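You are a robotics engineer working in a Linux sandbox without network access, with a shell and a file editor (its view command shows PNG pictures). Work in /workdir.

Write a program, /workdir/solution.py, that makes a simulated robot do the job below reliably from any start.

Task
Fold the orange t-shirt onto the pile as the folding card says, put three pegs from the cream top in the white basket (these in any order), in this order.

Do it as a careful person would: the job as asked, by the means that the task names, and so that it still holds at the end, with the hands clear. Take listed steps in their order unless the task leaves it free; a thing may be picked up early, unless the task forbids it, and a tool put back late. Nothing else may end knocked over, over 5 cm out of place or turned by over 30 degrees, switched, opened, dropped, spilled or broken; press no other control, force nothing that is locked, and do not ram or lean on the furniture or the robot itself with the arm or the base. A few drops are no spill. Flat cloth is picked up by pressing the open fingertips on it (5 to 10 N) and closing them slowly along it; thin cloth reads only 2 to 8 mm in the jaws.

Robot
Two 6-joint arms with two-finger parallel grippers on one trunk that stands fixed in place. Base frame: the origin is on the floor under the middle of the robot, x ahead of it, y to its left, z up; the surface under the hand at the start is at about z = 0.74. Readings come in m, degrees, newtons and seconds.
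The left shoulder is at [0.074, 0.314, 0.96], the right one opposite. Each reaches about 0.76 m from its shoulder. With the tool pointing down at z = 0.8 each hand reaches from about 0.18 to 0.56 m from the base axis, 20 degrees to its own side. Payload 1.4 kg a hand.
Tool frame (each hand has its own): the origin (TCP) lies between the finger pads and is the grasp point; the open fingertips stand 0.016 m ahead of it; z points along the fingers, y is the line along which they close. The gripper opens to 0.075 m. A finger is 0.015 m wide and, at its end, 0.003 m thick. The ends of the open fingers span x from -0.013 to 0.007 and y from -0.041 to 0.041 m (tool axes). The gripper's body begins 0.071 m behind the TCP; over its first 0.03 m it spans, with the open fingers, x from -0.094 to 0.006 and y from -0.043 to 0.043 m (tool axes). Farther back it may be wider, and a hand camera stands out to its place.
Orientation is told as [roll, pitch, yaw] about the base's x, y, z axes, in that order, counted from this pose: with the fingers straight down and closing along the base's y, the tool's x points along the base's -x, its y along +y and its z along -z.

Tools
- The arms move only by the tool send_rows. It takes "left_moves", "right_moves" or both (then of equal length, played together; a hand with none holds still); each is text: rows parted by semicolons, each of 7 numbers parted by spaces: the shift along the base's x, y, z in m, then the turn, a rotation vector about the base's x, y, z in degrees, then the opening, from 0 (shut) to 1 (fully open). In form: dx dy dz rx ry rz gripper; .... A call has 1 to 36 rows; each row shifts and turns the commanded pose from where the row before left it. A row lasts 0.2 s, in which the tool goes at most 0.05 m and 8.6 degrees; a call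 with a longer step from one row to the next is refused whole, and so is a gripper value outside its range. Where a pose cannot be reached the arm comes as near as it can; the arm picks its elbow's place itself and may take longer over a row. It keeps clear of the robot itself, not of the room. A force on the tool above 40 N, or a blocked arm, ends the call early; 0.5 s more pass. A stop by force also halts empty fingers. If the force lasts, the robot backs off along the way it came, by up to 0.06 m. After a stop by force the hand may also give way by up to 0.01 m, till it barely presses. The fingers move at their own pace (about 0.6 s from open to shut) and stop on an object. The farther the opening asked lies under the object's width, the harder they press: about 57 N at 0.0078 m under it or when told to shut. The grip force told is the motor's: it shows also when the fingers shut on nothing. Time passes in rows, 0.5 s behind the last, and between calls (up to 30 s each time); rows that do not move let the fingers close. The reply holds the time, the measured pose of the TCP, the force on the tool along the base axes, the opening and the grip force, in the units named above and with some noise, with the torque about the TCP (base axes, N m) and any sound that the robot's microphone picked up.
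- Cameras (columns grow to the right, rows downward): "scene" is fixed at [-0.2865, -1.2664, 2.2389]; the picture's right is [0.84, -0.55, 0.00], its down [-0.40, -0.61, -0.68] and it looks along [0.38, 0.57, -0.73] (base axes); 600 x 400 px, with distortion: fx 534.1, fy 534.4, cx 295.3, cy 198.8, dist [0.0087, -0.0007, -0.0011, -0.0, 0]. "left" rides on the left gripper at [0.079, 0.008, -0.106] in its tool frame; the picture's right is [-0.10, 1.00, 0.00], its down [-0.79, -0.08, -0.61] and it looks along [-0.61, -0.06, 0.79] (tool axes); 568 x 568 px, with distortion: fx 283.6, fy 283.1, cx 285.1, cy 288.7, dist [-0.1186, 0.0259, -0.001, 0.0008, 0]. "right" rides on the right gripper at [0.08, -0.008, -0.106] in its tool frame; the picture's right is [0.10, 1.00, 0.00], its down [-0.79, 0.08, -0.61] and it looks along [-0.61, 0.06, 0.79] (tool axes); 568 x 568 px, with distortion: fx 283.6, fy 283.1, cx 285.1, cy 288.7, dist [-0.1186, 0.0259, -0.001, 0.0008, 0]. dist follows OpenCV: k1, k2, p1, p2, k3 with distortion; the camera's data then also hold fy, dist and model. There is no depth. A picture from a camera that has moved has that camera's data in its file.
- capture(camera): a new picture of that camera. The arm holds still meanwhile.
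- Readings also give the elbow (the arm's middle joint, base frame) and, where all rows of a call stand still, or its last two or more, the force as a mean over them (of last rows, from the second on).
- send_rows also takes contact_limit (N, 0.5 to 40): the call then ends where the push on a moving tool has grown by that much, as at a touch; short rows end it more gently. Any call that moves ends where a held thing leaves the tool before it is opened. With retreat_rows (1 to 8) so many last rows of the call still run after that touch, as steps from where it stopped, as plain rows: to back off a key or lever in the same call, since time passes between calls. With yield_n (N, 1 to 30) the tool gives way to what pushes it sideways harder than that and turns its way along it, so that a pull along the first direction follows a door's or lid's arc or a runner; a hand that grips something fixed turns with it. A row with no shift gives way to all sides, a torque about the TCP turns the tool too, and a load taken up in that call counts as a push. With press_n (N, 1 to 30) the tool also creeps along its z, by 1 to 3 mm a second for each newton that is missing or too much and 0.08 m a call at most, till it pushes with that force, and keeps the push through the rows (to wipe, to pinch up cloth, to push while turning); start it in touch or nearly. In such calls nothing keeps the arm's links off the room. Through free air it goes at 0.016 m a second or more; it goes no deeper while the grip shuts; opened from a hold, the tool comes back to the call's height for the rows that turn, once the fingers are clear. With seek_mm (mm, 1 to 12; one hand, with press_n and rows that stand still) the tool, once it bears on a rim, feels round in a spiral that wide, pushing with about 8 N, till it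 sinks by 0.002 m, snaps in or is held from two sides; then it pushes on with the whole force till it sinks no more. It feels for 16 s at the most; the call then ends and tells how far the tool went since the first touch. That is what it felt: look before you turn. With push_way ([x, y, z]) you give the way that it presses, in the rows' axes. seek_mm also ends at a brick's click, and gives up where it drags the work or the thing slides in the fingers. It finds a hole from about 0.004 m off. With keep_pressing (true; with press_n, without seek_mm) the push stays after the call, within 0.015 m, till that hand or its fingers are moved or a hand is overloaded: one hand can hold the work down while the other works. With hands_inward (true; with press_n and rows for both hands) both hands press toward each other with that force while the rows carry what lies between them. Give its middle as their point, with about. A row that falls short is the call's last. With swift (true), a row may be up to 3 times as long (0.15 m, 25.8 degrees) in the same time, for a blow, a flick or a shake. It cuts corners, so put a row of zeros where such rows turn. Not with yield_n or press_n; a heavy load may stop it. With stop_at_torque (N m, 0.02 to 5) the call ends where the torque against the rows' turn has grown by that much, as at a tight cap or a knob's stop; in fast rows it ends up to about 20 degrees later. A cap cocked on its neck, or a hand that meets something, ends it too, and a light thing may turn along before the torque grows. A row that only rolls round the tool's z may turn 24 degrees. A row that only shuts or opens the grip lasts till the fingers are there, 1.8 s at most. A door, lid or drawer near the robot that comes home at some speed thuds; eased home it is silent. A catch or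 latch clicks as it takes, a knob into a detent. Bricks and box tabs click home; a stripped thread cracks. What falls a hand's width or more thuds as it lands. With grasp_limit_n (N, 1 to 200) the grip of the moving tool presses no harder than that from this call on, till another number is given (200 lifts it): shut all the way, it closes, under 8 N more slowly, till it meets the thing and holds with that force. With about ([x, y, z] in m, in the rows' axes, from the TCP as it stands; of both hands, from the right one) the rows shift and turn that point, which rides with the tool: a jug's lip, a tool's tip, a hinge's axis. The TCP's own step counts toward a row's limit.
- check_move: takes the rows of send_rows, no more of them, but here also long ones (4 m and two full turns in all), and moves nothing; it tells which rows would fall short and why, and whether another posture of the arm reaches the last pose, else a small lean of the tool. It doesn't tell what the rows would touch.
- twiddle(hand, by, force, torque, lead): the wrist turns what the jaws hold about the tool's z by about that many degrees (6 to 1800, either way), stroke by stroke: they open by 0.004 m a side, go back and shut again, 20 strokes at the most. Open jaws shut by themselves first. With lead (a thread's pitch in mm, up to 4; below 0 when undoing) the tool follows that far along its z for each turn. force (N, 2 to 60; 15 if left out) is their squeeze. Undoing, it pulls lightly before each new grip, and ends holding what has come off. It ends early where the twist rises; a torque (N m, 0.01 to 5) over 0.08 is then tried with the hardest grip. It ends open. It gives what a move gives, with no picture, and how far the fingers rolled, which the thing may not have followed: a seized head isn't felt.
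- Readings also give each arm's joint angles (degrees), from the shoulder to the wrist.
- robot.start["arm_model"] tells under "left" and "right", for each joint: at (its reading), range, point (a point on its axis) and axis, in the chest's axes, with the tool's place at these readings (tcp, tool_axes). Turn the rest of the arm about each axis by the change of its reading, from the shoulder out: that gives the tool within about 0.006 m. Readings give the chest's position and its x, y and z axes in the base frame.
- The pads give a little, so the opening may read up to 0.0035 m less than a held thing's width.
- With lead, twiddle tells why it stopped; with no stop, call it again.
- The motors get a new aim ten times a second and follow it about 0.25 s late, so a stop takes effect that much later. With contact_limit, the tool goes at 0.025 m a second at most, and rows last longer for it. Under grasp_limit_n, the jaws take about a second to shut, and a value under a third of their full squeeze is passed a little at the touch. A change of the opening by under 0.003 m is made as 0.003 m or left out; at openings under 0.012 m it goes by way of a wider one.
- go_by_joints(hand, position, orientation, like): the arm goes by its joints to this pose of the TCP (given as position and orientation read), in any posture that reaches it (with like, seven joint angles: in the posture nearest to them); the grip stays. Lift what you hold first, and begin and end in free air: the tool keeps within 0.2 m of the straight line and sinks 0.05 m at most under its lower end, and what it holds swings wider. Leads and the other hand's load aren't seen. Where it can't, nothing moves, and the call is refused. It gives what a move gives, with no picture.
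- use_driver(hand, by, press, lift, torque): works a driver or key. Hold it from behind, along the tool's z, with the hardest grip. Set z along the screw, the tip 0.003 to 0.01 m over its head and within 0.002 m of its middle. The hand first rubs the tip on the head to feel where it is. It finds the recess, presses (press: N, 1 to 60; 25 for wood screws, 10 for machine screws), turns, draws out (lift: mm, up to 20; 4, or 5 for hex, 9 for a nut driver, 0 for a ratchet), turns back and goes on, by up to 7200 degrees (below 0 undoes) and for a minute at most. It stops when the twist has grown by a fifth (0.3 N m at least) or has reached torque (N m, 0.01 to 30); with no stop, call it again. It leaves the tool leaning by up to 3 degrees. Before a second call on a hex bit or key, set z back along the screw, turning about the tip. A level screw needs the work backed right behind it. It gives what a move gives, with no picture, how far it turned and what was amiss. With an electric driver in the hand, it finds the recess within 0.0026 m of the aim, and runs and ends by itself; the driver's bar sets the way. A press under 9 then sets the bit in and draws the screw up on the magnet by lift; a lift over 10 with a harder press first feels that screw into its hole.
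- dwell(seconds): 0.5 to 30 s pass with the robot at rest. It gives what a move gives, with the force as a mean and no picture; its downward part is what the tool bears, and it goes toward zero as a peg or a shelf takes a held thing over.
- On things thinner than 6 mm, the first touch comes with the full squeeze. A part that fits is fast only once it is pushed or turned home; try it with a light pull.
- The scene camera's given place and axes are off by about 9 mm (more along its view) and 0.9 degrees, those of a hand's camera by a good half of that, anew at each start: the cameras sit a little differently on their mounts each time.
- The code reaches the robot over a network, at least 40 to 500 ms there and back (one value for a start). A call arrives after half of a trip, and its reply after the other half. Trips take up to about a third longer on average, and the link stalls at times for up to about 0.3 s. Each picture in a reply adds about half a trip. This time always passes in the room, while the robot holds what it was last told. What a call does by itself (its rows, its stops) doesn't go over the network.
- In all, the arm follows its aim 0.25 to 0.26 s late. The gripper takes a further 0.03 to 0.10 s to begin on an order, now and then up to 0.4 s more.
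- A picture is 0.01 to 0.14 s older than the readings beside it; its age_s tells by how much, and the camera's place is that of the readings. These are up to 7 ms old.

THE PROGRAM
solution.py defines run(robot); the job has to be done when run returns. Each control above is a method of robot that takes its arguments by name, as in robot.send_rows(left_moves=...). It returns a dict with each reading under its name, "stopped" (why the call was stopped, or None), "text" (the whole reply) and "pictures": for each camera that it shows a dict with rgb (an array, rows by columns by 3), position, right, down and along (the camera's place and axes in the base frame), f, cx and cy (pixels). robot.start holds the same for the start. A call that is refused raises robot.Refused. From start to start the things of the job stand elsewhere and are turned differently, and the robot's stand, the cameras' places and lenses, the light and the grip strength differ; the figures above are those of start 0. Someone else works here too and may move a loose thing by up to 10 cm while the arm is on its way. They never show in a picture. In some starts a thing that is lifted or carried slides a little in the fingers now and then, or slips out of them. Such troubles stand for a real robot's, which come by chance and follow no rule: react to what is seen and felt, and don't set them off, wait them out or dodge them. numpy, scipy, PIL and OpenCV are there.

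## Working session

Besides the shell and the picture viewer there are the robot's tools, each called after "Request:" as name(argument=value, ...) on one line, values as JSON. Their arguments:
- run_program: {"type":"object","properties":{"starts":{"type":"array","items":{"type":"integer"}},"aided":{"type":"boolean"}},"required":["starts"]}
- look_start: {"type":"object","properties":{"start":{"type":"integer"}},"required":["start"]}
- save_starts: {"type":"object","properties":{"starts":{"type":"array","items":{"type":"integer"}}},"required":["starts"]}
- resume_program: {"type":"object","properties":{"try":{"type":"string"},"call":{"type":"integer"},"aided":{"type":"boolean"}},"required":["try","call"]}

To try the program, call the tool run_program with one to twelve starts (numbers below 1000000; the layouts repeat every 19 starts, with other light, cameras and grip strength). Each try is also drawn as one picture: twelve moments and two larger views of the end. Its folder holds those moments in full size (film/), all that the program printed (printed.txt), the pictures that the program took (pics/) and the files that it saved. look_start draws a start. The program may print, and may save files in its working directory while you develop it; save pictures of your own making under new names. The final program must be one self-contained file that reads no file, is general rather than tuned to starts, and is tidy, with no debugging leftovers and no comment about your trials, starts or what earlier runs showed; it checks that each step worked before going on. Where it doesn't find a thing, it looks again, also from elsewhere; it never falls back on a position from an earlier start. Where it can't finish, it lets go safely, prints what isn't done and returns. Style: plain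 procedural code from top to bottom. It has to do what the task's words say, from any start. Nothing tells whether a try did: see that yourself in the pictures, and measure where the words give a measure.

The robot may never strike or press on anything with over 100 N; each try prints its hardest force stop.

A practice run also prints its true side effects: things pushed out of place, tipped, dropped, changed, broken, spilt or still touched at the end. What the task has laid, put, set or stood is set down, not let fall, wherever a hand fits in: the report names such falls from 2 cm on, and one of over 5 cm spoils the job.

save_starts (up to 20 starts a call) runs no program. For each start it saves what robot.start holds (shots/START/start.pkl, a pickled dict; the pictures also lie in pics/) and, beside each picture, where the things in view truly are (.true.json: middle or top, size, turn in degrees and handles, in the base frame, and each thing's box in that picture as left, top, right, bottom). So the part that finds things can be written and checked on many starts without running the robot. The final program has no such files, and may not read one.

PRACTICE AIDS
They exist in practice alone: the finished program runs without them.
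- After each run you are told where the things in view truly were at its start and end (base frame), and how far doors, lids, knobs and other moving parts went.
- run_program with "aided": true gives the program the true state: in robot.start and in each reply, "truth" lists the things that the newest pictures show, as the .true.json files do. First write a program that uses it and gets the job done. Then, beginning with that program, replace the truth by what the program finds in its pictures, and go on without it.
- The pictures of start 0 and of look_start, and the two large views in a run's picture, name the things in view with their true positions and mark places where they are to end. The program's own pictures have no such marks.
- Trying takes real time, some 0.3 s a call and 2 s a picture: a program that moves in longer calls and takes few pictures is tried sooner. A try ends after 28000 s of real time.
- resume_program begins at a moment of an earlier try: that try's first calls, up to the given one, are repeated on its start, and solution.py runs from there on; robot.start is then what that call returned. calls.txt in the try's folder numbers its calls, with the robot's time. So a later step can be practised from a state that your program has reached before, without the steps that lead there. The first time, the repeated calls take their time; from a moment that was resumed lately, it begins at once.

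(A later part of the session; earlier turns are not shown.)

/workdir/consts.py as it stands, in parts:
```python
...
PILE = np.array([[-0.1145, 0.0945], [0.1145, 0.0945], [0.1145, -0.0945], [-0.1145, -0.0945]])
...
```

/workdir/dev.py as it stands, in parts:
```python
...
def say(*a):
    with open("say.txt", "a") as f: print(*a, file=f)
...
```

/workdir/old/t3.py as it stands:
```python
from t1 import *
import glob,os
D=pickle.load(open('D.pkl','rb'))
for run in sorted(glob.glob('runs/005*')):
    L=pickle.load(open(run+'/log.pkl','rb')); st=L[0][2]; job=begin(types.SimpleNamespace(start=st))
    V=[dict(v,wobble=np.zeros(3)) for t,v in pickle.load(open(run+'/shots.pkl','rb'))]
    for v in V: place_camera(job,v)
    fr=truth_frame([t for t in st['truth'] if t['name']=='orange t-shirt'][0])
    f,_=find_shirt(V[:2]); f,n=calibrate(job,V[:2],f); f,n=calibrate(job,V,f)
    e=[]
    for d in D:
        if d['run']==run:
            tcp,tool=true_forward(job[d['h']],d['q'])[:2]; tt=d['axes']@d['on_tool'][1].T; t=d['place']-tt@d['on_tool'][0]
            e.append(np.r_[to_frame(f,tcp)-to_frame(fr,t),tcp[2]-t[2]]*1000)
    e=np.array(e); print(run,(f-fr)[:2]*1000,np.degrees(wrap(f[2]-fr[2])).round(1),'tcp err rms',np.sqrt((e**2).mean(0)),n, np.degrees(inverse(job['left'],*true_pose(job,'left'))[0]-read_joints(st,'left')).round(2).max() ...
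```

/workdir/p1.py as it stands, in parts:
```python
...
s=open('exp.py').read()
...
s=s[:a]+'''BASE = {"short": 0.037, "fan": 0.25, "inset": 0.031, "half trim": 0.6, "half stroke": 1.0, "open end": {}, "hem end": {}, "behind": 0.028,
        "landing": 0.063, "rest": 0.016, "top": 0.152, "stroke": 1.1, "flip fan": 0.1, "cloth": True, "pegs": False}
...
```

```bash
cd /workdir && cat xfer.py
```

```text
# ---------------------------------------------------------------- onto the pile

def print_patches(view, packet, z):
    """The coloured patches of the print on a folded shirt, each as u and v in its frame and the number of its colour."""
    points = grid(packet, (-0.1, 0.05), (-0.13, 0.13), 0.0015)
    r, g, b = np.moveaxis(sample(view, smooth(view), points, z), -1, 0)
    kinds = (b > 0.55 * r) * (1 + (g > 0.8 * r) + (g > 1.2 * r))
    patches = []
    for kind in (1, 2, 3):
        mask = cv2.morphologyEx((kinds == kind).astype(np.uint8), cv2.MORPH_OPEN, np.ones((3, 3), np.uint8))
        _, labels, stats, _ = cv2.connectedComponentsWithStats(mask)
        patches += [np.r_[to_frame(packet, points[labels == label]).mean(0), kind]
                    for label, (left, top, width, height, area) in enumerate(stats[1:], 1)
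                    if 35 < area < 300 and min(left, top) > 0 and left + width < mask.shape[1] and top + height < mask.shape[0]]
    return np.array(patches).reshape(-1, 3)


def measure_packet(job, packet):
    """The folded shirt's frame, from its middle toward its collar, and the pictures that show it."""
    views = overview(job, packet[:2] - [0.02, 0])
    fitted = find_near(job, views, packet, PACKET, PACKET_HEIGHTS[1])
    fitted, agreeing = track(views, fitted, PACKET, np.array([True, False, True, True]), PACKET_HEIGHTS)
    say("PACKET", fitted, (fitted - packet) * 1000, agreeing)
    return fitted, views


def cheapest(places, cheap_cost, further_cost):
    """The place for which the two costs add up to least; the further one is reckoned only where it can matter."""
    best = (np.inf, None)
    for cost, place in sorted(((cheap_cost(place), place) for place in places), key=lambda pair: pair[0]):
        if cost >= best[0]:
            break
        best = min(best, (cost + further_cost(place), place), key=lambda pair: pair[0])
    say("cheapest", best[0], best[1], cheap_cost(best[1]))
    return best[1]


def turning_place(job, packet):
    """A free place for the packet, turned round, so far to the left that the pile finds room within both hands' reach."""
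    points, things = filled(PACKET), things_on_table(job)
    angle = np.clip(0.2, job["pile"][2] - 0.26, job["pile"][2] + 0.26)
    wanted = max(0.08, job["pile"][1] + 0.42)
    return cheapest([np.array([x, y, np.pi + angle]) for x in np.arange(0.36, 0.51, 0.01) for y in np.arange(-0.16, 0.17, 0.01)],
                    lambda place: 4 * abs(place[1] - wanted) + 1.5 * place[0],
                    lambda place: max(crowding(job, things, to_world(packet + share * (place - packet), points))
                                      for share in (0.3, 0.55, 0.7, 0.85, 1.0)))


def turn_packet(job, packet):
    """Slides the packet round, a quarter turn at a time, till its collar is toward the robot."""
    stage("packet")
    packet = measure_packet(job, packet)[0]
    mark(job, "half", shirt=packet)
    goal = turning_place(job, packet)
    for step in range(4):
        stage(f"round{step}")
        then = (packet + goal) / 2 if goal[2] - packet[2] > 2.0 else goal
        holds = {}
        for hand in HANDS:
            spot = SIDE[hand] * heading((np.pi - packet[2] - then[2]) / 2)
            spot *= min(0.086, 0.068 / max(abs(spot[1]), 0.1))
            holds[hand] = (spot, steady_yaw(job, hand, spot, packet, then), 0.32)
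        slide(job, holds, frames_between(packet, then, CENTRE), CLOTH + 0.005, clearance=0.055)
        packet, views = measure_packet(job, then)
        mark(job, f"round{step}", shirt=packet)
        if abs(packet[2] - goal[2]) < 0.25 and np.linalg.norm(packet[:2] - goal[:2]) < 0.035:
            return packet
    raise Trouble("the folded t-shirt does not turn round")


def look_at_pile(job, height=0.34):
    out = bearing(job["pile"][:2] - job["right"]["base"])
    return look_at(job, "right", job["pile"][:2], out + np.clip(job["pile"][2] - out, -0.35, 0.35), height)


def measure_pile(job, top, packet=None):
    """Looks at the pile again, and once more if it is not where it was thought to be; returns the picture."""
    for height in (0.34, 0.34, 0.4):
        view = look_at_pile(job, height)
        found, seen = find_shape([view], orange_votes, PILE, range(-45, 46, 5), TABLE + 0.025,
                                 None if packet is None else to_world(packet, PACKET))
        pile, agreeing = track([view], found, PILE, heights=(PILE_HEIGHTS[0], top - 0.01))
        say("PILE", pile, (pile - job["pile"]) * 1000, agreeing, "error", (pile - true_pile(job)) * 1000, seen, "stack", true_stack())
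        if seen > 0.4:
            moved, job["pile"] = np.linalg.norm(pile[:2] - job["pile"][:2]), pile
            if moved < 0.04:
                return view
    raise Trouble("the pile is not to be seen")


def next_push(pile, home):
    """The length and the swing of the first of the arcs that take the pile home, and how poorly these arcs serve.

    Pushed by its left side, the pile only goes straight away from the fingers, so it has to be steered.
    """
    distance, slant = np.linalg.norm(home[:2] - pile[:2]), wrap(bearing(home[:2] - pile[:2]) - pile[2] + np.pi / 2)
    count = int(distance / 0.14) + 1
    shares, most = (np.arange(count, 0, -1) - 0.5) / count, 2.2 * distance / count
    slope = np.vstack([shares * distance / 0.008, np.ones(count) / 0.12, np.eye(count) / 0.25])
    wanted = np.r_[slant * distance / 0.008, (home[2] - pile[2]) / 0.12, np.zeros(count)]
    swings = np.clip(np.linalg.lstsq(slope, wanted, rcond=None)[0], -most, most)
    return distance / count * np.cos(slant - shares @ swings), swings[0], np.linalg.norm(slope @ swings - wanted)


def laying_place(job, packet):
    """A free place beside the packet where both hands reach over the pile, and from where it can be pushed back."""
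    home, things, points = job["pile"], things_on_table(job)[1:], filled(PILE)

    def awkward(place):
        twist = place[2] - bearing(to_world(place, [-0.13, -0.15]) - job["right"]["base"])
        near = np.linalg.norm(to_world(place, [-0.14, -LANE]) - job["right"]["base"])
        far = np.linalg.norm(to_world(place, [0.12, LANE]) - job["left"]["base"])
        return (0.3 * np.linalg.norm(place[:2] - home[:2]) + 0.2 * abs(place[2] - home[2]) + 0.12 * next_push(place, home)[2] ** 2
                + 0.8 * max(twist - 0.4, 0.0) + 10 * max(0.228 - near, 0.0) + 6 * max(far - 0.6, 0.0) + 12 * max(far - 0.7, 0.0)
                + 3 * max(0.25 - to_world(place, PILE)[:, 0].min(), 0.0))

    def crowded(place):
        return (crowding(job, [(packet, PACKET[1] + 0.02)], to_world(place, points))
                + max(crowding(job, things, to_world(home + share * (place - home), points)) for share in (0.2, 0.4, 0.7, 1.0)))

    place = cheapest([np.array([x, y, home[2] + swing]) for x in np.arange(0.35, 0.51, 0.015) for y in np.arange(-0.36, -0.05, 0.01)
                      for swing in np.arange(-0.075, 0.46, 0.075)], awkward, crowded)
    say("laying place", place, place - home, "left reach", round(np.linalg.norm(to_world(place, [0.12, LANE]) - job["left"]["base"]), 3), "plan", np.array(next_push(place, home)), "strain", round(strain(job, side_by_side(place, 0.11, PILE_TOP + 0.02)), 2))
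    return place


def draw_pile(job, packet):
    """Slides the pile to where both hands reach over it."""
    goal = laying_place(job, packet)
    for _ in range(3):
        yaw = bearing(job["pile"][:2] - job["right"]["base"])
        travel(job, {"right": over(job, "right", job["pile"], tool_axes(yaw), 0.12) + (1.0,)})
        swing = (goal[2] - job["pile"][2] - 0.4 * (goal[1] - job["pile"][1])) / 0.6
        slide(job, {"right": (CENTRE, yaw, 0.0)}, frames_between(job["pile"], np.r_[goal[:2], job["pile"][2] + swing], CENTRE),
              PILE_TOP + 0.001, 0.07, 0.05, 8.0)
        job["pile"] = goal
        stage("drawn")
        view = measure_pile(job, PILE_TOP, packet)
        if np.linalg.norm(job["pile"][:2] - goal[:2]) < 0.03:
            break
    views = [view] + overview(job, job["pile"][:2])
    say("BOTH", (track(views, job["pile"], PILE, heights=PILE_HEIGHTS)[0] - true_pile(job)) * 1000)
    job["pile"] = track(views, job["pile"], PILE, heights=PILE_HEIGHTS)[0]
    mark(job, "drawn", pile=job["pile"])


def take_packet(job, packet):
    """Pinches the packet by the corners of its open end, which is toward the robot; returns what pinch_end does."""
    stage("end")
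    for least in (0.005, 0.0041):
        packet, views = measure_packet(job, packet)
        mark(job, "end", shirt=packet)
        held = pinch_end(job, views, shifted(packet, 0.1) - [0, 0, np.pi], dict(OPEN_END, **VAR["open end"]), least)
        if held is not None:
            return held
    raise Trouble("the fingers do not get hold of the folded t-shirt")


def hanging_skew(job):
    """How askew the hanging packet would come to lie: the edge that swings toward a camera seems to hang lower."""
    left, right = (true_pose(job, hand)[0] for hand in HANDS)
    frame, lengths = np.r_[(left + right)[:2] / 2, bearing(left - right) - np.pi / 2], []
    u, below = np.meshgrid(np.arange(-0.06, 0.08, 0.002), np.arange(0.05, 0.26, 0.002))
    for hand in HANDS:
        view = look(job, hand)
        keep(view, tag="hanging")
        points = to_world(frame, np.dstack([u, np.full(u.shape, SIDE[hand] * HALF_WIDTH)]))
        lengths.append(below[sample(view, orange_mask(view), points, (left[2] + right[2]) / 2 - below).any(1).argmin(), 0])
    say("lengths", lengths)
    return np.clip(-0.03 - 1.6 * (lengths[0] - lengths[1]), -0.12, 0.04) if min(lengths) > 0.09 else -0.03


def turn_over(job, packet):
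    """Lifts the packet by its open end and lays it on the pile, fold first, so that its print comes up."""
    first, aside, v, more = take_packet(job, packet)
    high, top, taut = PILE_TOP + 0.205, PILE_TOP + VAR["top"], v + 0.003
    carry_end(job, [(shifted(first, 0.3 * z), CLOTH + z, min(v + 0.03 * z, taut)) for z in np.linspace(0.016, high - CLOTH, 11)])
    say("hanging", [job["reply"][hand + "_width"] for hand in HANDS], [job["reply"][hand + "_gripper_force"] for hand in HANDS], more)
    pile = job["pile"] - [0, 0, hanging_skew(job)]
    near, far = shifted(pile, -PILE[1, 0] - VAR["behind"], aside), shifted(pile, VAR["landing"] - 0.3 * sum(more.values()), aside)
    carry_end(job, [(step, high, taut) for step in frames_between(shifted(first, 0.3 * (high - CLOTH)), near, CENTRE)[1:]]
              + [(near, z, taut) for z in np.linspace(high, top, 4)])
    say("over", *miss(job, HANDS))
    carry_end(job, arch(near, far, top, PILE_TOP + VAR["rest"], taut, 1.8))
    say("landed", *miss(job, HANDS), true_on_pile())
    let_go(job, {hand: (VAR["stroke"] + 18 * more[hand]) * heading(far[2] + SIDE[hand] * VAR["flip fan"]) for hand in HANDS}, 0.33)


def pat(job, hand, frame, spots, floor):
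    """Presses the cloth down with the open fingertips at these spots of the frame."""
    legs = []
    for spot in spots:
        tip, axes = within_reach(job, hand, at(to_world(frame, spot), floor), tool_axes(frame[2]))
        above = within_reach(job, hand, tip + 0.055 * UP, axes) + (0.7,)
        legs += [(FAST, {hand: above}), (0.02, {hand: (tip, axes, 0.7)}), (FAST, {}), (FAST, {hand: above})]
    move(job, *legs)


def push_pile(job, length, swing):
    """Pushes the pile along this arc with the open fingertips low against its left side."""
    hand, pile = "right", job["pile"]
    frames = [np.r_[pile[:2] + share * length * heading(pile[2] - np.pi / 2 + share * swing / 2), pile[2] + share * swing]
              for share in np.linspace(0, 1, int(length / 0.02) + 3)]
    spot = np.array([np.clip(-0.022 * swing / length, -0.05, 0.05), PILE[1, 1] + 0.004])
    stations = ([(pile, 0.03, 0.09), (pile, 0.03, 0.0)] + [(frame, 0.0, 0.0) for frame in frames]
                + [(frames[-1], 0.025, 0.003), (frames[-1], 0.03, 0.09)])
    ways = [[(at(to_world(frame, spot + [0, off]), TABLE + low + z), tool_axes(frame[2] + yaw, lean)) for frame, off, z in stations]
            for yaw, lean, low in ((np.pi / 2, -0.3, 0.012), (-np.pi / 2, 0.66, 0.012))]
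    poses = min(ways, key=lambda poses: max(strain(job, {hand: pose}) for pose in (poses[1], poses[-3])))
    say("push", np.array([length, swing]), [[round(float(strain(job, {hand: pose})), 2) for pose in (poses[1], poses[-3])] for poses in ways])
    poses = [within_reach(job, hand, *pose) + (1.0,) for pose in poses]
    travel(job, {hand: poses[0]})
    move(job, (0.025, {hand: poses[1]}))
    trim(job, [hand])
    for part in [[1, 2]] + np.array_split(np.arange(3, len(poses) - 2), 2):
        carry(job, {hand: [poses[i] for i in part]})
        say("pushed", *miss(job, [hand]), job["reply"][hand + "_force"][2])
        if shortfall(job, hand)[2] < -0.002:
            trim(job, [hand], 0.7 * UP)
    move(job, (0.02, {hand: poses[-2]}), (FAST, {hand: poses[-1]}))
    job["pile"] = frames[-1]


def push_home(job, home):
    """Pushes the pile back to where it stood, a stretch at a time; tells whether it is there."""
    stage("home")
    known = job["pile"]
    measure_pile(job, PILE_TOP + 0.022)
    skew = np.array([0, 0, np.clip(job["pile"][2] - known[2], -0.15, 0.15)])
    for _ in range(7):
        job["pile"] = job["pile"] - skew
        length, swing, _ = next_push(job["pile"], home)
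        if length < 0.02:
            break
        push_pile(job, length + 0.005, swing)
        measure_pile(job, PILE_TOP + 0.022)
    say("HOME", (job["pile"] - home) * 1000, "true", (true_pile(job) - job["true home"]) * 1000, true_on_pile())
    mark(job, "home", pile=job["pile"])
    return np.linalg.norm(job["pile"][:2] - home[:2]) < 0.045 and abs(job["pile"][2] - home[2]) < 0.45


def check_laid(job):
    """Makes sure that the shirt lies on the pile with its print up, and says so if it does not lie square."""
    view = look_at_pile(job)
    points = grid(job["pile"], (-0.18, 0.18), (-0.16, 0.16), 0.004)
    uv = to_frame(job["pile"], points[sample(view, orange_mask(view), points, PILE_TOP) > 0])
    outside = (np.abs(uv) > PILE[1] + 0.02).any(1).sum()
    patches = print_patches(view, job["pile"], PILE_TOP + 0.018)
    mark(job, "patted", pile=job["pile"])
    say("SQUARE", len(patches), outside, "true", true_on_pile(), "pile", (true_pile(job) - job["pile"]) * 1000)
    if len(patches) < 3:
        raise Trouble("the t-shirt does not lie on the pile with its print up")
    if outside > 20:
        print("Not done well: a part of the t-shirt sticks out from the pile.")


def free_hands(job):
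    for hand in HANDS:
        put_down(job, hand, TABLE)


def lay_on_pile(job, packet):
    """Draws the pile near, turns the packet over onto it, pats it flat and pushes the pile back."""
    stage("pile")
    measure_pile(job, PILE_TOP, packet)
    home = job["pile"]
    job["true home"] = true_pile(job)  # dev
    try:
        draw_pile(job, packet)
        turn_over(job, packet)
        park(job, ["left"])
        stage("done")  # dev
        look_at_pile(job)  # dev
        mark(job, "done", pile=job["pile"])
        say("DONE", true_on_pile())
        pat(job, "right", job["pile"], [[0, -0.05], [0, 0], [0, 0.05], [-0.075, 0.045], [-0.075, -0.045], [0.07, -0.045], [0.07, 0.045]],
            PILE_TOP + 0.002)
        stage("patted")
        check_laid(job)
    except Trouble:
        free_hands(job)
        park(job, ["left"])
        raise
    finally:
        if not push_home(job, home):
            print("Not done: the pile is not back in its place.")
```

```bash
cd /workdir && cat pegs.py; cat ed.py; cat rep.sh; cat t3.py
```

```text
# ---------------------------------------------------------------- the pegs

def hand_points(tip, axes, opening):
    """Points on the fingers, the gripper's body and its camera."""
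    fingers = [[x, side * (opening / 2 + 0.004 + 0.2 * back), -back] for back in np.arange(0, 0.085, 0.012)
               for x in (-0.013 - 0.3 * back, 0.007) for side in (-1, 1)]
    body = [[x, y, -0.087] for x in np.linspace(-0.094, 0.006, 6) for y in (-0.048, 0, 0.048)]
    camera = [[x, y, -0.1] for x in (0.04, 0.06, 0.08, 0.104) for y in (-0.026, 0, 0.026)]
    return tip + np.array(fingers + body + camera) @ axes.T


def boxes_around(job, peg=None):
    """All that stands on the table but this peg, as (frame, half length and half width, top)."""
    basket, (length, width) = job["basket"], BASKET[1] - 0.005
    walls = [(np.r_[to_world(basket, middle), basket[2]], np.array(half), BASKET_RIM) for side in (-1, 1)
             for middle, half in (([side * length, 0], [0.006, width]), ([0, side * width], [length, 0.006]))]
    return (walls + [(job["pile"], PILE[1] + 0.01, PILE_TOP + 0.045)] + [thing + (TABLE + 0.03,) for thing in job["others"]]
            + [(other, PEG, TABLE + 0.016) for other in job["pegs"] if other is not peg])


def room_for(boxes, points):
    return min(np.c_[np.abs(to_frame(frame, points)) - half, points[:, 2] - top].max(1).min() for frame, half, top in boxes)


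def tried_at(job, peg):
    """The tool's axes in the grasps that have failed at this place."""
    return [axes for tip, axes in job["tried"] if np.linalg.norm(tip[:2] - peg[:2]) < 0.04]


def peg_grasp(job, hand, peg):
    """The pose that takes the peg by its sides, keeping off its neighbours and off whatever stands beyond it."""
    boxes, best = boxes_around(job, peg), (np.inf, None)
    far = np.linalg.norm(job["basket"][:2] - job["left"]["base"])
    later_lean = np.clip(4 * (far - 0.52), 0, 0.7) if hand == "left" else 0.0
    outermost = [peg[0] > 0.42, SIDE[hand] * (peg[1] - to_world(job["first"], MIDDLE)[1]) > 0.5]
    ways = [(0.6 * abs(lean - later_lean) + 3 * abs(roll) + 1.2 * abs(skew) + 25 * abs(along), yaw + skew, lean, roll, along)
            for yaw in (peg[2], peg[2] + np.pi) for skew in (0, -0.25, 0.25, -0.5, 0.5) for lean in np.arange(-0.6, 0.71, 0.1)
            for roll in np.arange(-0.3, 0.31, 0.1) for along in (0, -0.015, 0.015)]
    for cost, yaw, lean, roll, along in sorted(ways):
        tip, axes = at(to_world(peg, [along, 0]), TABLE + 0.001), tool_axes(yaw, lean, roll)
        if cost < best[0] and reaches(job, hand, tip, axes, 0.09) and reaches(job, hand, tip + 0.04 * UP, axes):
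            points = hand_points(tip, axes, PEG_OPENING)
            wrist = np.array([tip - 0.182 * axes[:, 2], true_forward(job[hand], inverse(job[hand], tip, axes)[0])[2][3]])
            beyond = [np.maximum((part - tip)[:, :2] * [1, SIDE[hand]] - slack, 0).max(0) for part, slack in ((points, 0.05), (wrist, 0.02))]
            cost += (80 * max(0.0, 0.01 - room_for(boxes, points)) + (15 * beyond[0] + 30 * beyond[1]) @ outermost
                     + sum(max(0.0, 1.5 - 3 * np.linalg.norm(turn_vector(axes @ tried.T))) for tried in tried_at(job, peg)))
            best = min(best, (cost, (tip, axes)), key=lambda pair: pair[0])
    say("peg grasp", hand, peg, best[0])
    if best[1] is None:
        raise Trouble("a peg is out of reach")
    return best[1]


def over(job, hand, tip, axes, height):
    return within_reach(job, hand, at(tip, TABLE + height), axes, 0.8)


def still_there(job, hand, peg):
    """Looks at the peg from where the hand is, notes its place and tells whether it lies about as was thought."""
    view = look(job, hand)
    keep(view, tag="peg")
    seen = [frame for frame, half in blue_things(view) if 0.018 < half[0] < 0.052 and half[1] < 0.022
            and not in_basket(job, frame) and np.linalg.norm(frame[:2] - peg[:2]) < 0.16]
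    if not seen:
        say("peg not seen")
        return False
    found = min(seen, key=lambda frame: np.linalg.norm(frame[:2] - peg[:2]))
    change = np.r_[found[:2] - peg[:2], wrap(found[2] - peg[2], np.pi)]
    say("peg seen", found, change * 1000)
    peg += change
    return np.linalg.norm(change[:2]) < 0.02 and abs(change[2]) < 0.25


def approach_peg(job, hand, peg):
    """Brings the open fingers low over the peg, looking at it on the way; returns the pose that takes it."""
    grip = (PEG_OPENING / FULL_OPEN,)
    for _ in range(4):
        tip, axes = peg_grasp(job, hand, peg)
        if not travel(job, {hand: over(job, hand, tip, axes, 0.11) + grip}):
            job["tried"].append((tip, axes))
        elif still_there(job, hand, peg):
            (tip, axes), before = peg_grasp(job, hand, peg), peg.copy()
            job["tried"].append((tip, axes))
            if (travel(job, {hand: over(job, hand, tip, axes, 0.08) + grip})
                    and move(job, (0.03, {hand: over(job, hand, tip, axes, 0.04) + grip})) and still_there(job, hand, peg)):
                return tip + at(peg - before, lowest_corner(axes, PEG_OPENING)), axes
            lift_off(job, [hand], 0.07)
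    raise Trouble("the hand does not get to a peg")


def pick_peg(job, hand, peg):
    """Takes the peg and lifts it; returns its outline in the tool's axes."""
    feel_down(job, hand, *approach_peg(job, hand, peg), PEG_OPENING / FULL_OPEN)
    tip, axes = job[hand]["goal"]
    if abs(axes[2, 1]) > 0.08:
        play(job, {hand: [(tip - abs(axes[2, 1]) * (PEG_OPENING - opening) * 0.7 * UP, axes, opening / FULL_OPEN)
                          for opening in (0.034, 0.026)]})
    shut(job, [hand], 30)
    tip, axes = true_pose(job, hand)
    say("peg held", job["reply"][hand + "_width"], job["reply"][hand + "_gripper_force"], *miss(job, [hand]))
    if not 0.006 < job["reply"][hand + "_width"] < 0.024:
        raise Trouble("the fingers missed a peg")
    move(job, (0.025, {hand: over(job, hand, tip, axes, 0.04) + (0.0,)}), (FAST, {hand: over(job, hand, tip, axes, 0.11) + (0.0,)}))
    job["pegs"], job["tried"] = [other for other in job["pegs"] if other is not peg], job["tried"][:-1]
    frame, level = np.r_[tip[:2], bearing(axes[:, 1]) - np.pi / 2], tip[2] - lowest_corner(axes, 2 * PEG[1])
    outline = np.array([at(to_world(frame, [u, v]), level) for u in np.linspace(-PEG[0], PEG[0], 7) for v in (-PEG[1], PEG[1])])
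    return (outline - tip) @ axes


def in_basket(job, peg):
    return clearance([(job["basket"], BASKET[1])], peg[None, :2]) < 0


def leaning_to(job, hand, tip, axes):
    """The axes leaned away from the arm's base just enough to reach this place; None if that is not enough."""
    across = np.cross(at(unit(tip[:2] - job[hand]["base"]), 0), UP)
    leaned = (turn(lean * across) @ axes for lean in np.arange(0, 0.91, 0.05))
    return next((axes for axes in leaned if reaches(job, hand, tip, axes, 0.07)), None)


def resting_pose(job, hand, outline, spots, floor):
    """The pose that lets the held peg down most gently at one of the spots, with the hand clear of all else."""
    boxes, best = boxes_around(job), (np.inf, None)
    normal = np.linalg.svd(outline - outline.mean(0))[2][2]
    level = turn(np.arccos(abs(normal[2])) * unit(np.cross(normal * -np.sign(normal[2]), [0, 0, -1])))
    for rank, spot in enumerate(spots):
        for swing in (0, 0.4, -0.4, 0.8, -0.8, 1.2, -1.2, 1.55, -1.55):
            cost, yaw = 0.0015 * rank + 0.05 * abs(swing), bearing(spot - job[hand]["base"]) + swing
            axes = leaning_to(job, hand, at(spot, floor), tool_axes(yaw) @ level) if cost < best[0] else None
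            if axes is None:
                continue
            peg, fingers = at(spot, 0) + outline @ axes.T, hand_points(at(spot, 0), axes, 0.03)
            points = np.vstack([fingers, peg * [1, 1, 0]])
            z = max([floor + 0.001 - peg[:, 2].mean(), TABLE - fingers[:, 2].min()]
                    + [top + 0.003 - np.min(points[np.all(np.abs(to_frame(frame, points)) < half + 0.013, axis=1), 2], initial=1)
                       for frame, half, top in boxes])
            drop = z + peg[:, 2].mean() - floor
            if drop < 0.035:
                best = min(best, (cost + 30 * drop + 8 * np.ptp(peg[:, 2]), (at(spot, z), axes), drop, np.ptp(peg[:, 2])), key=lambda pair: pair[0])
    say("resting", hand, best[0], best[1] and (best[1][0], "drop", round(best[2] * 1000), "tilt", round(best[3] * 1000), "lean", round(np.degrees(np.arccos(-best[1][1][2, 2]))), "yaw", round(np.degrees(bearing(best[1][1][:, 1])) - 90)))
    return best[1]


def check_held(job, hand):
    if not holding(job, [hand], 0.005):
        raise Trouble("a peg has slipped out of the fingers")


def set_down(job, hand, outline, tip, axes):
    """Lowers the held peg toward this pose till it rests, lets go and rises; returns the peg's frame."""
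    check_held(job, hand)
    feel_down(job, hand, tip, axes, 0.0)
    check_held(job, hand)
    play(job, {hand: [job[hand]["goal"] + (grip,) for grip in (0.25, 0.4, 0.4)]})
    say("set down", (true_pose(job, hand)[0] - tip) * 1000)
    move(job, (0.025, {hand: over(job, hand, tip, axes, 0.06) + (0.4,)}), (FAST, {hand: over(job, hand, tip, axes, 0.12) + (0.4,)}))
    job["pegs"].append(np.r_[tip[:2], bearing(axes @ (outline[-1] - outline[1]))])
    return job["pegs"][-1]


def basket_spots(job, hand):
    spots = grid(job["basket"], (-0.06, 0.061), (-0.072, 0.073), 0.012).reshape(-1, 2)
    return sorted(spots, key=lambda spot: np.linalg.norm(spot - job["basket"][:2]) + 0.3 * np.linalg.norm(spot - job[hand]["base"]))


def put_in_basket(job, hand, outline):
    """Takes the held peg over the basket, makes sure that the basket is still there and lays the peg in it."""
    for _ in range(3):
        pose = resting_pose(job, hand, outline, basket_spots(job, hand), BASKET_FLOOR)
        if pose is None:
            raise Trouble("the basket is out of reach")
        travel(job, {hand: over(job, hand, *pose, 0.12) + (0.0,)})
        check_held(job, hand)
        view = look(job, hand)
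        keep(view, tag="basket")
        basket, seen = find_basket(job, [view])
        say("basket seen", basket, seen, (basket - job["basket"]) * 1000)
        if seen < 0.3 or np.linalg.norm(basket[:2] - job["basket"][:2]) < 0.025:
            break
        job["basket"] = basket
    set_down(job, hand, outline, *pose)


def park(job, hands):
    y = to_world(job["first"], MIDDLE)[1] if "first" in job else 0.0
    travel(job, {hand: within_reach(job, hand, np.array([0.28, y / 2 + SIDE[hand] * 0.32, 0.98]), tool_axes(0.0)) + (1.0,) for hand in hands})


def hand_over(job, outline):
    """Lays the peg that the right hand holds on a free place that the left hand reaches."""
    things = things_on_table(job)
    spots = [np.array([x, y]) for x in np.arange(max(job["edge"] + 0.09, 0.3), 0.48, 0.03) for y in np.arange(-0.12, 0.13, 0.03)]
    spots.sort(key=lambda spot: max(np.linalg.norm(spot - job[hand]["base"]) for hand in HANDS)
               + 5 * max(0.0, 0.11 - clearance(things, spot[None])))
    pose = resting_pose(job, "right", outline, spots[:6], TABLE)
    if pose is None:
        raise Trouble("there is no free place to hand a peg over")
    travel(job, {"right": over(job, "right", *pose, 0.11) + (0.0,)})
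    peg = set_down(job, "right", outline, *pose)
    park(job, ["right"])
    return peg


def bring_peg(job, peg):
    """Brings one peg into the basket, from the right hand to the left by way of the table where need be."""
    if np.linalg.norm(peg[:2] - job["left"]["base"]) > max(0.55, np.linalg.norm(peg[:2] - job["right"]["base"])):
        park(job, ["left"])
        peg = hand_over(job, pick_peg(job, "right", peg))
    put_in_basket(job, "left", pick_peg(job, "left", peg))


def gather_pegs(job):
    """Brings pegs to the basket till three are in it and the pictures show no loose one."""
    laid = 0
    for round_ in range(7):
        stage("pegs")
        views = look_around(job, round_ // 2)
        basket, seen = find_basket(job, views)
        if seen > 0.3:
            job["basket"] = basket
        views.append(look_at(job, "left", job["basket"][:2], 0.0, 0.26))
        job["basket"], seen = find_basket(job, views)
        job["pegs"], job["others"] = find_pegs(views)
        loose = [peg for peg in job["pegs"] if not in_basket(job, peg)]
        say("ROUND", round_, job["basket"], seen, job["pegs"], len(loose))
        if seen < 0.3:
            continue
        if not loose and max(laid, len(job["pegs"])) >= 3:
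            return
        park(job, HANDS)
        for peg in sorted(loose, key=lambda peg: (len(tried_at(job, peg)), -peg[1])):
            try:
                bring_peg(job, peg)
                laid += 1
            except Trouble as trouble:
                print("Trying again:", trouble)
                say("TROUBLE", trouble, traceback.format_exc()[-900:])
                free_hands(job)
                break
    raise Trouble("not all three pegs are in the basket")
import re
def sub(f,a,b,n=1):
    s=open(f).read(); assert s.count(a)>=1,(f,a[:60])
    if n==1: assert s.count(a)==1,(f,a[:60],s.count(a))
    open(f,'w').write(s.replace(a,b))
def func(f,name,new):
    s=open(f).read(); m=re.search(r'^def '+name+r'\(.*?(?=^def |^# ----|^[A-Z_]+ = |\Z)',s,re.S|re.M); assert m,name
    tail=m.group(0)[len(m.group(0).rstrip('\n')):]
    open(f,'w').write(s[:m.start()]+(new.strip('\n')+tail if new else '')+s[m.end():])
R="$@"; python3 fin.py $R | cut -c1-190; python3 sh2.py $R | cut -c1-200
for r in $R; do echo == $r; grep -hE '^(lengths|DONE|HOME|TROUBLE)' $r/say.txt | sed -E 's/ rot \[[^]]*\]//g; s/np.float64//g; s/0000000+[0-9]*//g' | cut -c1-120 | tr '\n' ' '; echo; grep -h "stop=[^N]" $r/say.txt | grep -v "as much as was asked" | cut -c1-150; done
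import pickle,sys,numpy as np,re
from core import *
np.set_printoptions(precision=0,suppress=True,linewidth=220)
for run in sys.argv[1:]:
    L=pickle.load(open(run+'/log.pkl','rb')); txt=open(run+'/say.txt').read()
    marks=[(int(n),t) for t,n in re.findall(r'MARK (\w+) call (\d+)',txt)]
    print(run, re.findall(r'folding place \S+ (\[.*?\])',txt), re.findall(r'END (\S{5})',txt))
    for k,(n,kw,r) in enumerate(L):
        m=re.findall(r'(left|right) hand out of reach[^(]*\(row (\d+): ([^;]*); short by (\S+)',r.get('text',''))
        if m or 'blocked' in (r.get('stopped') or ''):
            last=[(t,k-n) for n,t in marks if n<k][-1:]
            print('  ',k,last,[(a[0],b,c[-14:],d) for a,b,c,d in m] or r['stopped'][15:60],np.array(r['left_position'])*1000,np.array(r['right_position'])*1000,np.array(r['left_joint angles'])[JOINTS],np.array(r['right_joint angles'])[JOINTS])
```

```bash
cd /workdir && for r in runs/030_start*; do echo == $r; awk '/^SQUARE/{f=1} f' $r/say.txt | grep -E '^(SQUARE|PILE|push |pushed|HOME)' | sed -E 's/ rot \[[^]]*\]//g; s/np.float64//g' | cut -c1-170; grep -E '^laying place' $r/say.txt | cut -c1-200; done
```

```text
== runs/030_start100
SQUARE 6 0 true ([-5.0, -10.0], -54, 38, 'top', 32) pile [-3.6361 -2.9013  8.102 ]
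PILE [ 0.4536 -0.2745  0.443 ] [ 4.6426 -6.1721  2.0168] 172 error [ 8.2787 -3.2708 -6.0851] 0.80663484 stack (array([-3.,  0.]), -3.0)
push [ 0.1156 -0.2491] [[0.0, 0.0], [0.0, 0.0]]
pushed r [-1.3 -2.2 -4.8] -1.5
pushed r [4.6 3.5 7.9] 3.2
pushed r [ 6.3  5.7 10.8] 6.6
PILE [ 0.4776 -0.3886  0.0495] [ -11.9839   -4.2832 -142.3289] 177 error [ 2.721  -5.6973 19.3302] 0.78016543 stack (array([-0., 11.]), -1.0)
push [ 0.1184 -0.2496] [[0.0, 0.0], [0.0, 0.0]]
pushed r [ 0.2  2.4 -5.7] -1.5
pushed r [5.3 1.9 3.5] 2.7
pushed r [ 5.3 -0.  -2.8] 0.9
PILE [ 0.4591 -0.5193 -0.3492] [  -9.2796  -12.6744 -147.162 ] 178 error [ 0.2251 -4.7264  4.5696] 0.74008244 stack (array([-4.,  6.]), -1.0)
push [0.0984 0.2091] [[0.0, 0.0], [0.0, 0.0]]
pushed r [ 1.7  4.  -5.4] -2.7
pushed r [-1.8  2.4 -5.5] -2.3
pushed r [-2.   3.4 -5.9] -1.7
PILE [ 0.4259 -0.6255 -0.1916] [ -9.2435 -10.8396 -49.5403] 152 error [  3.3248  -4.7401 -12.4071] 0.723778 stack (array([-2., -1.]), -2.0)
HOME [ -27.7156  -11.3445 -399.8337] true [ -22.0168   -0.5122 -383.9724] ([-4.0, -12.0], -49, 37, 'top', 31)
laying place [ 0.425  -0.25    0.1312] [-0.0286  0.3642 -0.075 ] left reach 0.672 plan [ 0.1218 -0.0909  0.6795] strain 0.44
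== runs/030_start77
SQUARE 6 0 true ([3.0, -8.0], 54, 91, 'top', 35) pile [ -0.7976   1.5189 -19.9335]
PILE [ 0.4334 -0.1982  0.2238] [  3.8879  -6.7251 -21.1823] 193 error [ 4.6855 -8.2441 -1.2488] 0.76512575 stack (array([2., 8.]), -3.0)
push [ 0.1344 -0.1466] [[0.0, 0.0], [inf, 0.0]]
pushed r [-2.8  6.2 -3.8] -2.0
pushed r [-3.9  5.5 -6.7] -2.1
pushed r [-4.7  7.1 -7.4] -2.0
PILE [ 0.4558 -0.3321  0.1013] [-0.499  -1.5245  2.9489] 207 error [ 4.4025 -6.1645 -1.5185] 0.74961907 stack (array([1., 4.]), -3.0)
push [ 0.1326 -0.2069] [[0.0, 0.0], [0.0, 0.0]]
pushed r [-1.7  1.4 -6.5] -2.1
pushed r [ 0.1  1.4 -7.7] 0.2
pushed r [3.  0.9 1.2] 1.2
PILE [ 0.4549 -0.4717 -0.0883] [-3.4471 -7.0297 -3.899 ] 198 error [-0.2586 -5.7203  0.8118] 0.71725744 stack (array([-1., -5.]), -3.0)
push [ 0.1214 -0.2052] [[0.0, 0.0], [0.0, 0.0]]
pushed r [-1.2  0.2 -5.8] -2.3
pushed r [5.7 5.3 4.5] 2.6
pushed r [ 3.2  1.7 -1.7] 1.3
PILE [ 0.4311 -0.5954 -0.2867] [ -3.292   -4.0509 -14.2863] 175 error [-3.8268 -4.4639 -5.5391] 0.70193714 stack (array([-2., -2.]), -2.0)
HOME [-4.0564 -8.9928 53.1155] true [0.0074 4.     0.    ] ([2.0, -9.0], 60, 109, 'top', 35)
laying place [ 0.425  -0.18    0.1314] [-0.0102  0.4064  0.45  ] left reach 0.625 plan [ 0.1355 -0.005   1.265 ] strain 0.26
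== runs/030_start83
SQUARE 6 0 true ([5.0, -7.0], 34, 3, 'top', 26) pile [ -4.7688  -2.0312 -17.0837]
PILE [ 0.4634 -0.3353  0.4693] [  5.2469  -3.0687 -35.1012] 206 error [ 10.0157  -1.0375 -18.0175] 0.77272415 stack (array([ -4., -11.]), -4.0)
push [ 0.137  -0.1858] [[0.0, 0.0], [0.0, 0.0]]
pushed r [1.7 2.2 1.2] 2.6
pushed r [3.4 4.1 1.8] 2.6
pushed r [3.9 5.5 3.4] 1.9
PILE [ 0.5101 -0.4688  0.2523] [ -8.088   -7.9998 -66.3665] 170 error [ 8.11   -7.6704 -8.1948] 0.69443184 stack (array([3., 0.]), -2.0)
push [ 0.1274 -0.03  ] [[0.0, 8.0], [0.0, 0.0]]
pushed r [5.4 1.1 4. ] 2.5
pushed r [8.5 5.4 8.5] 3.2
pushed r [12.8  7.1 11.7] 5.4
PILE [ 0.5525 -0.5865  0.2068] [  8.1571   5.0198 -50.5665] 100 error [ 8.8848  0.4938 -1.2842] 0.599325 stack (array([ 3., 12.]), 1.0)
HOME [ 3.4184 -1.4951 78.5452] true [ 0.0564  2.9995 52.3599] ([6.0, -19.0], 47, 4, 'top', 26)
laying place [ 0.44   -0.32    0.3884] [-0.1091  0.265   0.225 ] left reach 0.699 plan [0.0955 0.0669 0.9394] strain inf
== runs/030_start85
SQUARE 6 0 true ([-7.0, 1.0], -62, -101, 'top', 32) pile [ 0.8234 -5.9032 54.5148]
PILE [ 0.4221 -0.1877  0.0466] [ 6.6831 -0.1568 28.0785] 178 error [  5.8597   5.7465 -26.4363] 0.7834019 stack (array([-0., -5.]), -3.0)
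push [0.1176 0.0311] [[0.0, 0.0], [inf, inf]]
pushed r [-1.6 -0.3 -4.7] -1.1
pushed r [ 0.2  5.9 -6.5] -0.9
pushed r [ 0.3  4.5 -6.6] -1.9
PILE [ 0.4237 -0.2909 -0.0127] [ -2.4197  14.3403 -62.3659] 181 error [  7.1164   5.5552 -33.3852] 0.79338264 stack (array([-3., -7.]), -2.0)
push [0.1207 0.0939] [[0.0, 0.0], [inf, 0.0]]
pushed r [-2.   2.1 -4.3] -2.4
pushed r [-2.8  3.2 -6.9] -2.1
pushed r [-0.7  5.3 -5.5] -1.5
PILE [ 0.4207 -0.3989 -0.0116] [ -3.6973  12.7238 -64.8311] 172 error [  4.8248   3.5526 -32.346 ] 0.77896017 stack (array([-3., -7.]), -2.0)
push [0.1247 0.1378] [[0.0, 0.0], [inf, 0.0]]
pushed r [-4.7 -1.  -4.3] -2.2
pushed r [ 1.4  2.7 -3.4] -1.3
pushed r [-0.1  1.6 -3.9] -2.5
PILE [ 0.4211 -0.5151  0.0232] [ -3.2373   8.4212 -74.7834] 172 error [  1.8442   3.3622 -49.815 ] 0.78254324 stack (array([ 1., -5.]), -3.0)
push [0.128  0.0219] [[0.0, 0.08], [0.0, 0.0]]
pushed r [ 4.9 -1.3  3.6] 0.5
pushed r [5.1 2.1 3.9] 5.3
pushed r [8.8 1.2 7.4] 3.4
PILE [ 0.4228 -0.6423  0.0147] [ 0.9149  0.806  -2.3562] 147 error [ 5.1419  0.1763 28.9546] 0.78776544 stack (array([2., 6.]), 1.0)
HOME [-7.5293 -4.2459 82.1561] true [-7.9967 -1.026  69.8132] ([-7.0, -6.0], -45, -89, 'top', 35)
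laying place [ 0.41   -0.18    0.1295] [-0.0204  0.4581  0.225 ] left reach 0.614 plan [ 0.1146 -0.0301  0.4594] strain 0.2
== runs/030_start86
== runs/030_start88
SQUARE 6 0 true ([-3.0, -5.0], 58, 30, 'top', 29) pile [  0.4246   3.1603 -42.7562]
PILE [ 0.4338 -0.1744  0.2287] [  2.4617  -3.9493 -20.3929] 148 error [ 2.0372 -7.1097 22.3633] 0.7798911 stack (array([1., 6.]), -3.0)
push [ 0.1299 -0.052 ] [[0.0, 0.0], [inf, 0.0]]
pushed r [-1.7  2.6 -4.6] -2.0
pushed r [-1.2  5.2 -6.5] -1.0
pushed r [-1.8  3.8 -6.1] -1.6
PILE [ 0.4643 -0.3008  0.2085] [ 1.7865  0.3484 11.367 ] 179 error [ 1.757  -6.9136  2.172 ] 0.7447532 stack (array([2., 4.]), -3.0)
push [ 0.1278 -0.1394] [[0.0, 0.0], [0.0, 0.0]]
pushed r [-0.3  0.3 -4.9] -2.3
pushed r [ 1.8  2.3 -6.5] -2.6
pushed r [ 3.7  3.2 -1. ] 0.3
PILE [ 0.4815 -0.427   0.1184] [-3.0955 -0.051  28.9031] 168 error [-2.8984 -6.47   16.741 ] 0.7446897 stack (array([ 1., -0.]), -3.0)
push [ 0.1234 -0.1464] [[0.0, 0.0], [0.0, 0.0]]
pushed r [ 2.6 -0.5  0.1] -0.6
pushed r [2.5 2.7 4.5] 2.5
pushed r [4.8 2.5 2.6] 2.4
PILE [ 0.4901 -0.5533  0.008 ] [ 0.5285 -3.1075 15.6077] 142 error [-5.065  -8.8589 11.0596] 0.69628894 stack (array([-1., -3.]), -2.0)
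HOME [ 1.7592 -8.0374 57.6757] true [ 2.9709  2.0429 17.4533] ([-3.0, -7.0], 54, 28, 'top', 29)
laying place [ 0.425  -0.16    0.1957] [-0.0634  0.3853  0.225 ] left reach 0.604 plan [0.1301 0.0241 0.7366] strain 0.14
```

```bash
cd /workdir && cat > dr.py <<'E'
import re,sys,glob,numpy as np
np.set_printoptions(precision=3,suppress=True,linewidth=200)
def arr(s): return np.array([float(x) for x in s.split()])
for run in sys.argv[1:]:
    txt=open(run+'/say.txt').read()
    m=re.search(r'laying place \[(.*?)\] \[(.*?)\]',txt)
    if not m: continue
    goal,d=arr(m[1]),arr(m[2]); home=goal-d
    after=txt[m.end():]; after=after[:after.find('BOTH')]
    P=[arr(x) for x in re.findall(r'^PILE \[(.*?)\]',after,re.M)]
    sw=(d[2]-0.4*d[1])/0.6
    h=re.search(r'^HOME \[(.*?)\] true \[(.*?)\]',txt,re.M)
    print(run[5:],int(run.split('start')[1])%19,'home',home,'d',d,'cmd',round(sw,2),'err',[p-goal for p in P],'end',arr(h[2]).round() if h else None)
E
python3 dr.py runs/02[5-9]_* runs/030_*
```

```text
025_start39 1 home [ 0.436 -0.577 -0.303] d [-0.057  0.407  0.3  ] cmd 0.23 err [array([ 0.005, -0.006,  0.037])] end None
025_start55 17 home [ 0.485 -0.522 -0.305] d [-0.06   0.292  0.3  ] cmd 0.31 err [array([ 0.007, -0.011,  0.099])] end None
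025_start59 2 home [ 0.47  -0.647 -0.251] d [-0.075  0.367  0.15 ] cmd 0.01 err [array([ 0.014, -0.008, -0.025])] end None
025_start66 9 home [ 0.427 -0.637 -0.107] d [-0.062  0.467  0.075] cmd -0.19 err [array([ 0.011, -0.001, -0.086])] end None
025_start81 5 home [ 0.451 -0.612  0.212] d [-0.071  0.342  0.   ] cmd -0.23 err [array([ 0.017, -0.01 ,  0.066])] end None
026_start25 6 home [ 0.464 -0.448 -0.383] d [0.021 0.258 0.45 ] cmd 0.58 err [array([-0.003, -0.011,  0.106])] end [ -2.  15. 105.]
026_start30 11 home [ 0.485 -0.294 -0.215] d [-0.     0.184  0.375] cmd 0.5 err [array([-0.006, -0.008,  0.061])] end [-3.  4. 52.]
026_start46 8 home [ 0.366 -0.349  0.255] d [-0.016  0.179 -0.075] cmd -0.24 err [array([-0.   ,  0.   , -0.091])] end [  3.   6. -70.]
026_start53 15 home [ 0.442 -0.628  0.173] d [-0.017  0.378 -0.075] cmd -0.38 err [array([ 0.01 , -0.006, -0.156])] end [ 11.   3. -70.]
026_start70 13 home [ 0.474 -0.534 -0.064] d [-0.034  0.334  0.225] cmd 0.15 err [array([ 0.007, -0.008, -0.04 ])] end [ -2.  13. -35.]
026_start71 14 home [ 0.55  -0.597  0.241] d [-0.095  0.367 -0.075] cmd -0.37 err [array([ 0.013, -0.006, -0.115])] end [   7.  -26. -157.]
029_start118 4 home [ 0.385 -0.385 -0.033] d [0.01  0.225 0.075] cmd -0.03 err [array([-0.002, -0.003, -0.103])] end [ -1.   2. -87.]
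029_start151 18 home [ 0.437 -0.571 -0.024] d [-0.027  0.391  0.225] cmd 0.11 err [array([ 0.008, -0.013,  0.043])] end [ -9.   1. -35.]
029_start78 2 home [ 0.468 -0.662 -0.237] d [-0.043  0.352  0.45 ] cmd 0.52 err [array([0.007, 0.001, 0.064])] end [  22.   -3. -105.]
029_start89 13 home [ 0.473 -0.539 -0.044] d [-0.048  0.339  0.15 ] cmd 0.02 err [array([ 0.008, -0.003, -0.037])] end [ -0.   7. -70.]
029_start90 14 home [ 0.546 -0.599  0.239] d [-0.091  0.369 -0.075] cmd -0.37 err [array([ 0.009, -0.003, -0.198])] end [   5.   11. -192.]
029_start91 15 home [ 0.444 -0.627  0.168] d [-0.034  0.377  0.   ] cmd -0.25 err [array([ 0.006, -0.001, -0.147])] end [ 7. -0. 17.]
030_start100 5 home [ 0.454 -0.614  0.206] d [-0.029  0.364 -0.075] cmd -0.37 err [array([ 0.024, -0.016,  0.326])] end [ -22.   -1. -384.]
030_start77 1 home [ 0.435 -0.586 -0.319] d [-0.01   0.406  0.45 ] cmd 0.48 err [array([ 0.004, -0.004,  0.055])] end [0. 4. 0.]
030_start83 7 home [ 0.549 -0.585  0.163] d [-0.109  0.265  0.225] cmd 0.2 err [array([ 0.017, -0.007,  0.068])] end [ 0.  3. 52.]
030_start85 9 home [ 0.43  -0.638 -0.096] d [-0.02   0.458  0.225] cmd 0.07 err [array([ 0.006, -0.001, -0.074])] end [-8. -1. 70.]
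030_start88 12 home [ 0.488 -0.545 -0.029] d [-0.063  0.385  0.225] cmd 0.12 err [array([ 0.007, -0.006,  0.029])] end [ 3.  2. 17.]
```

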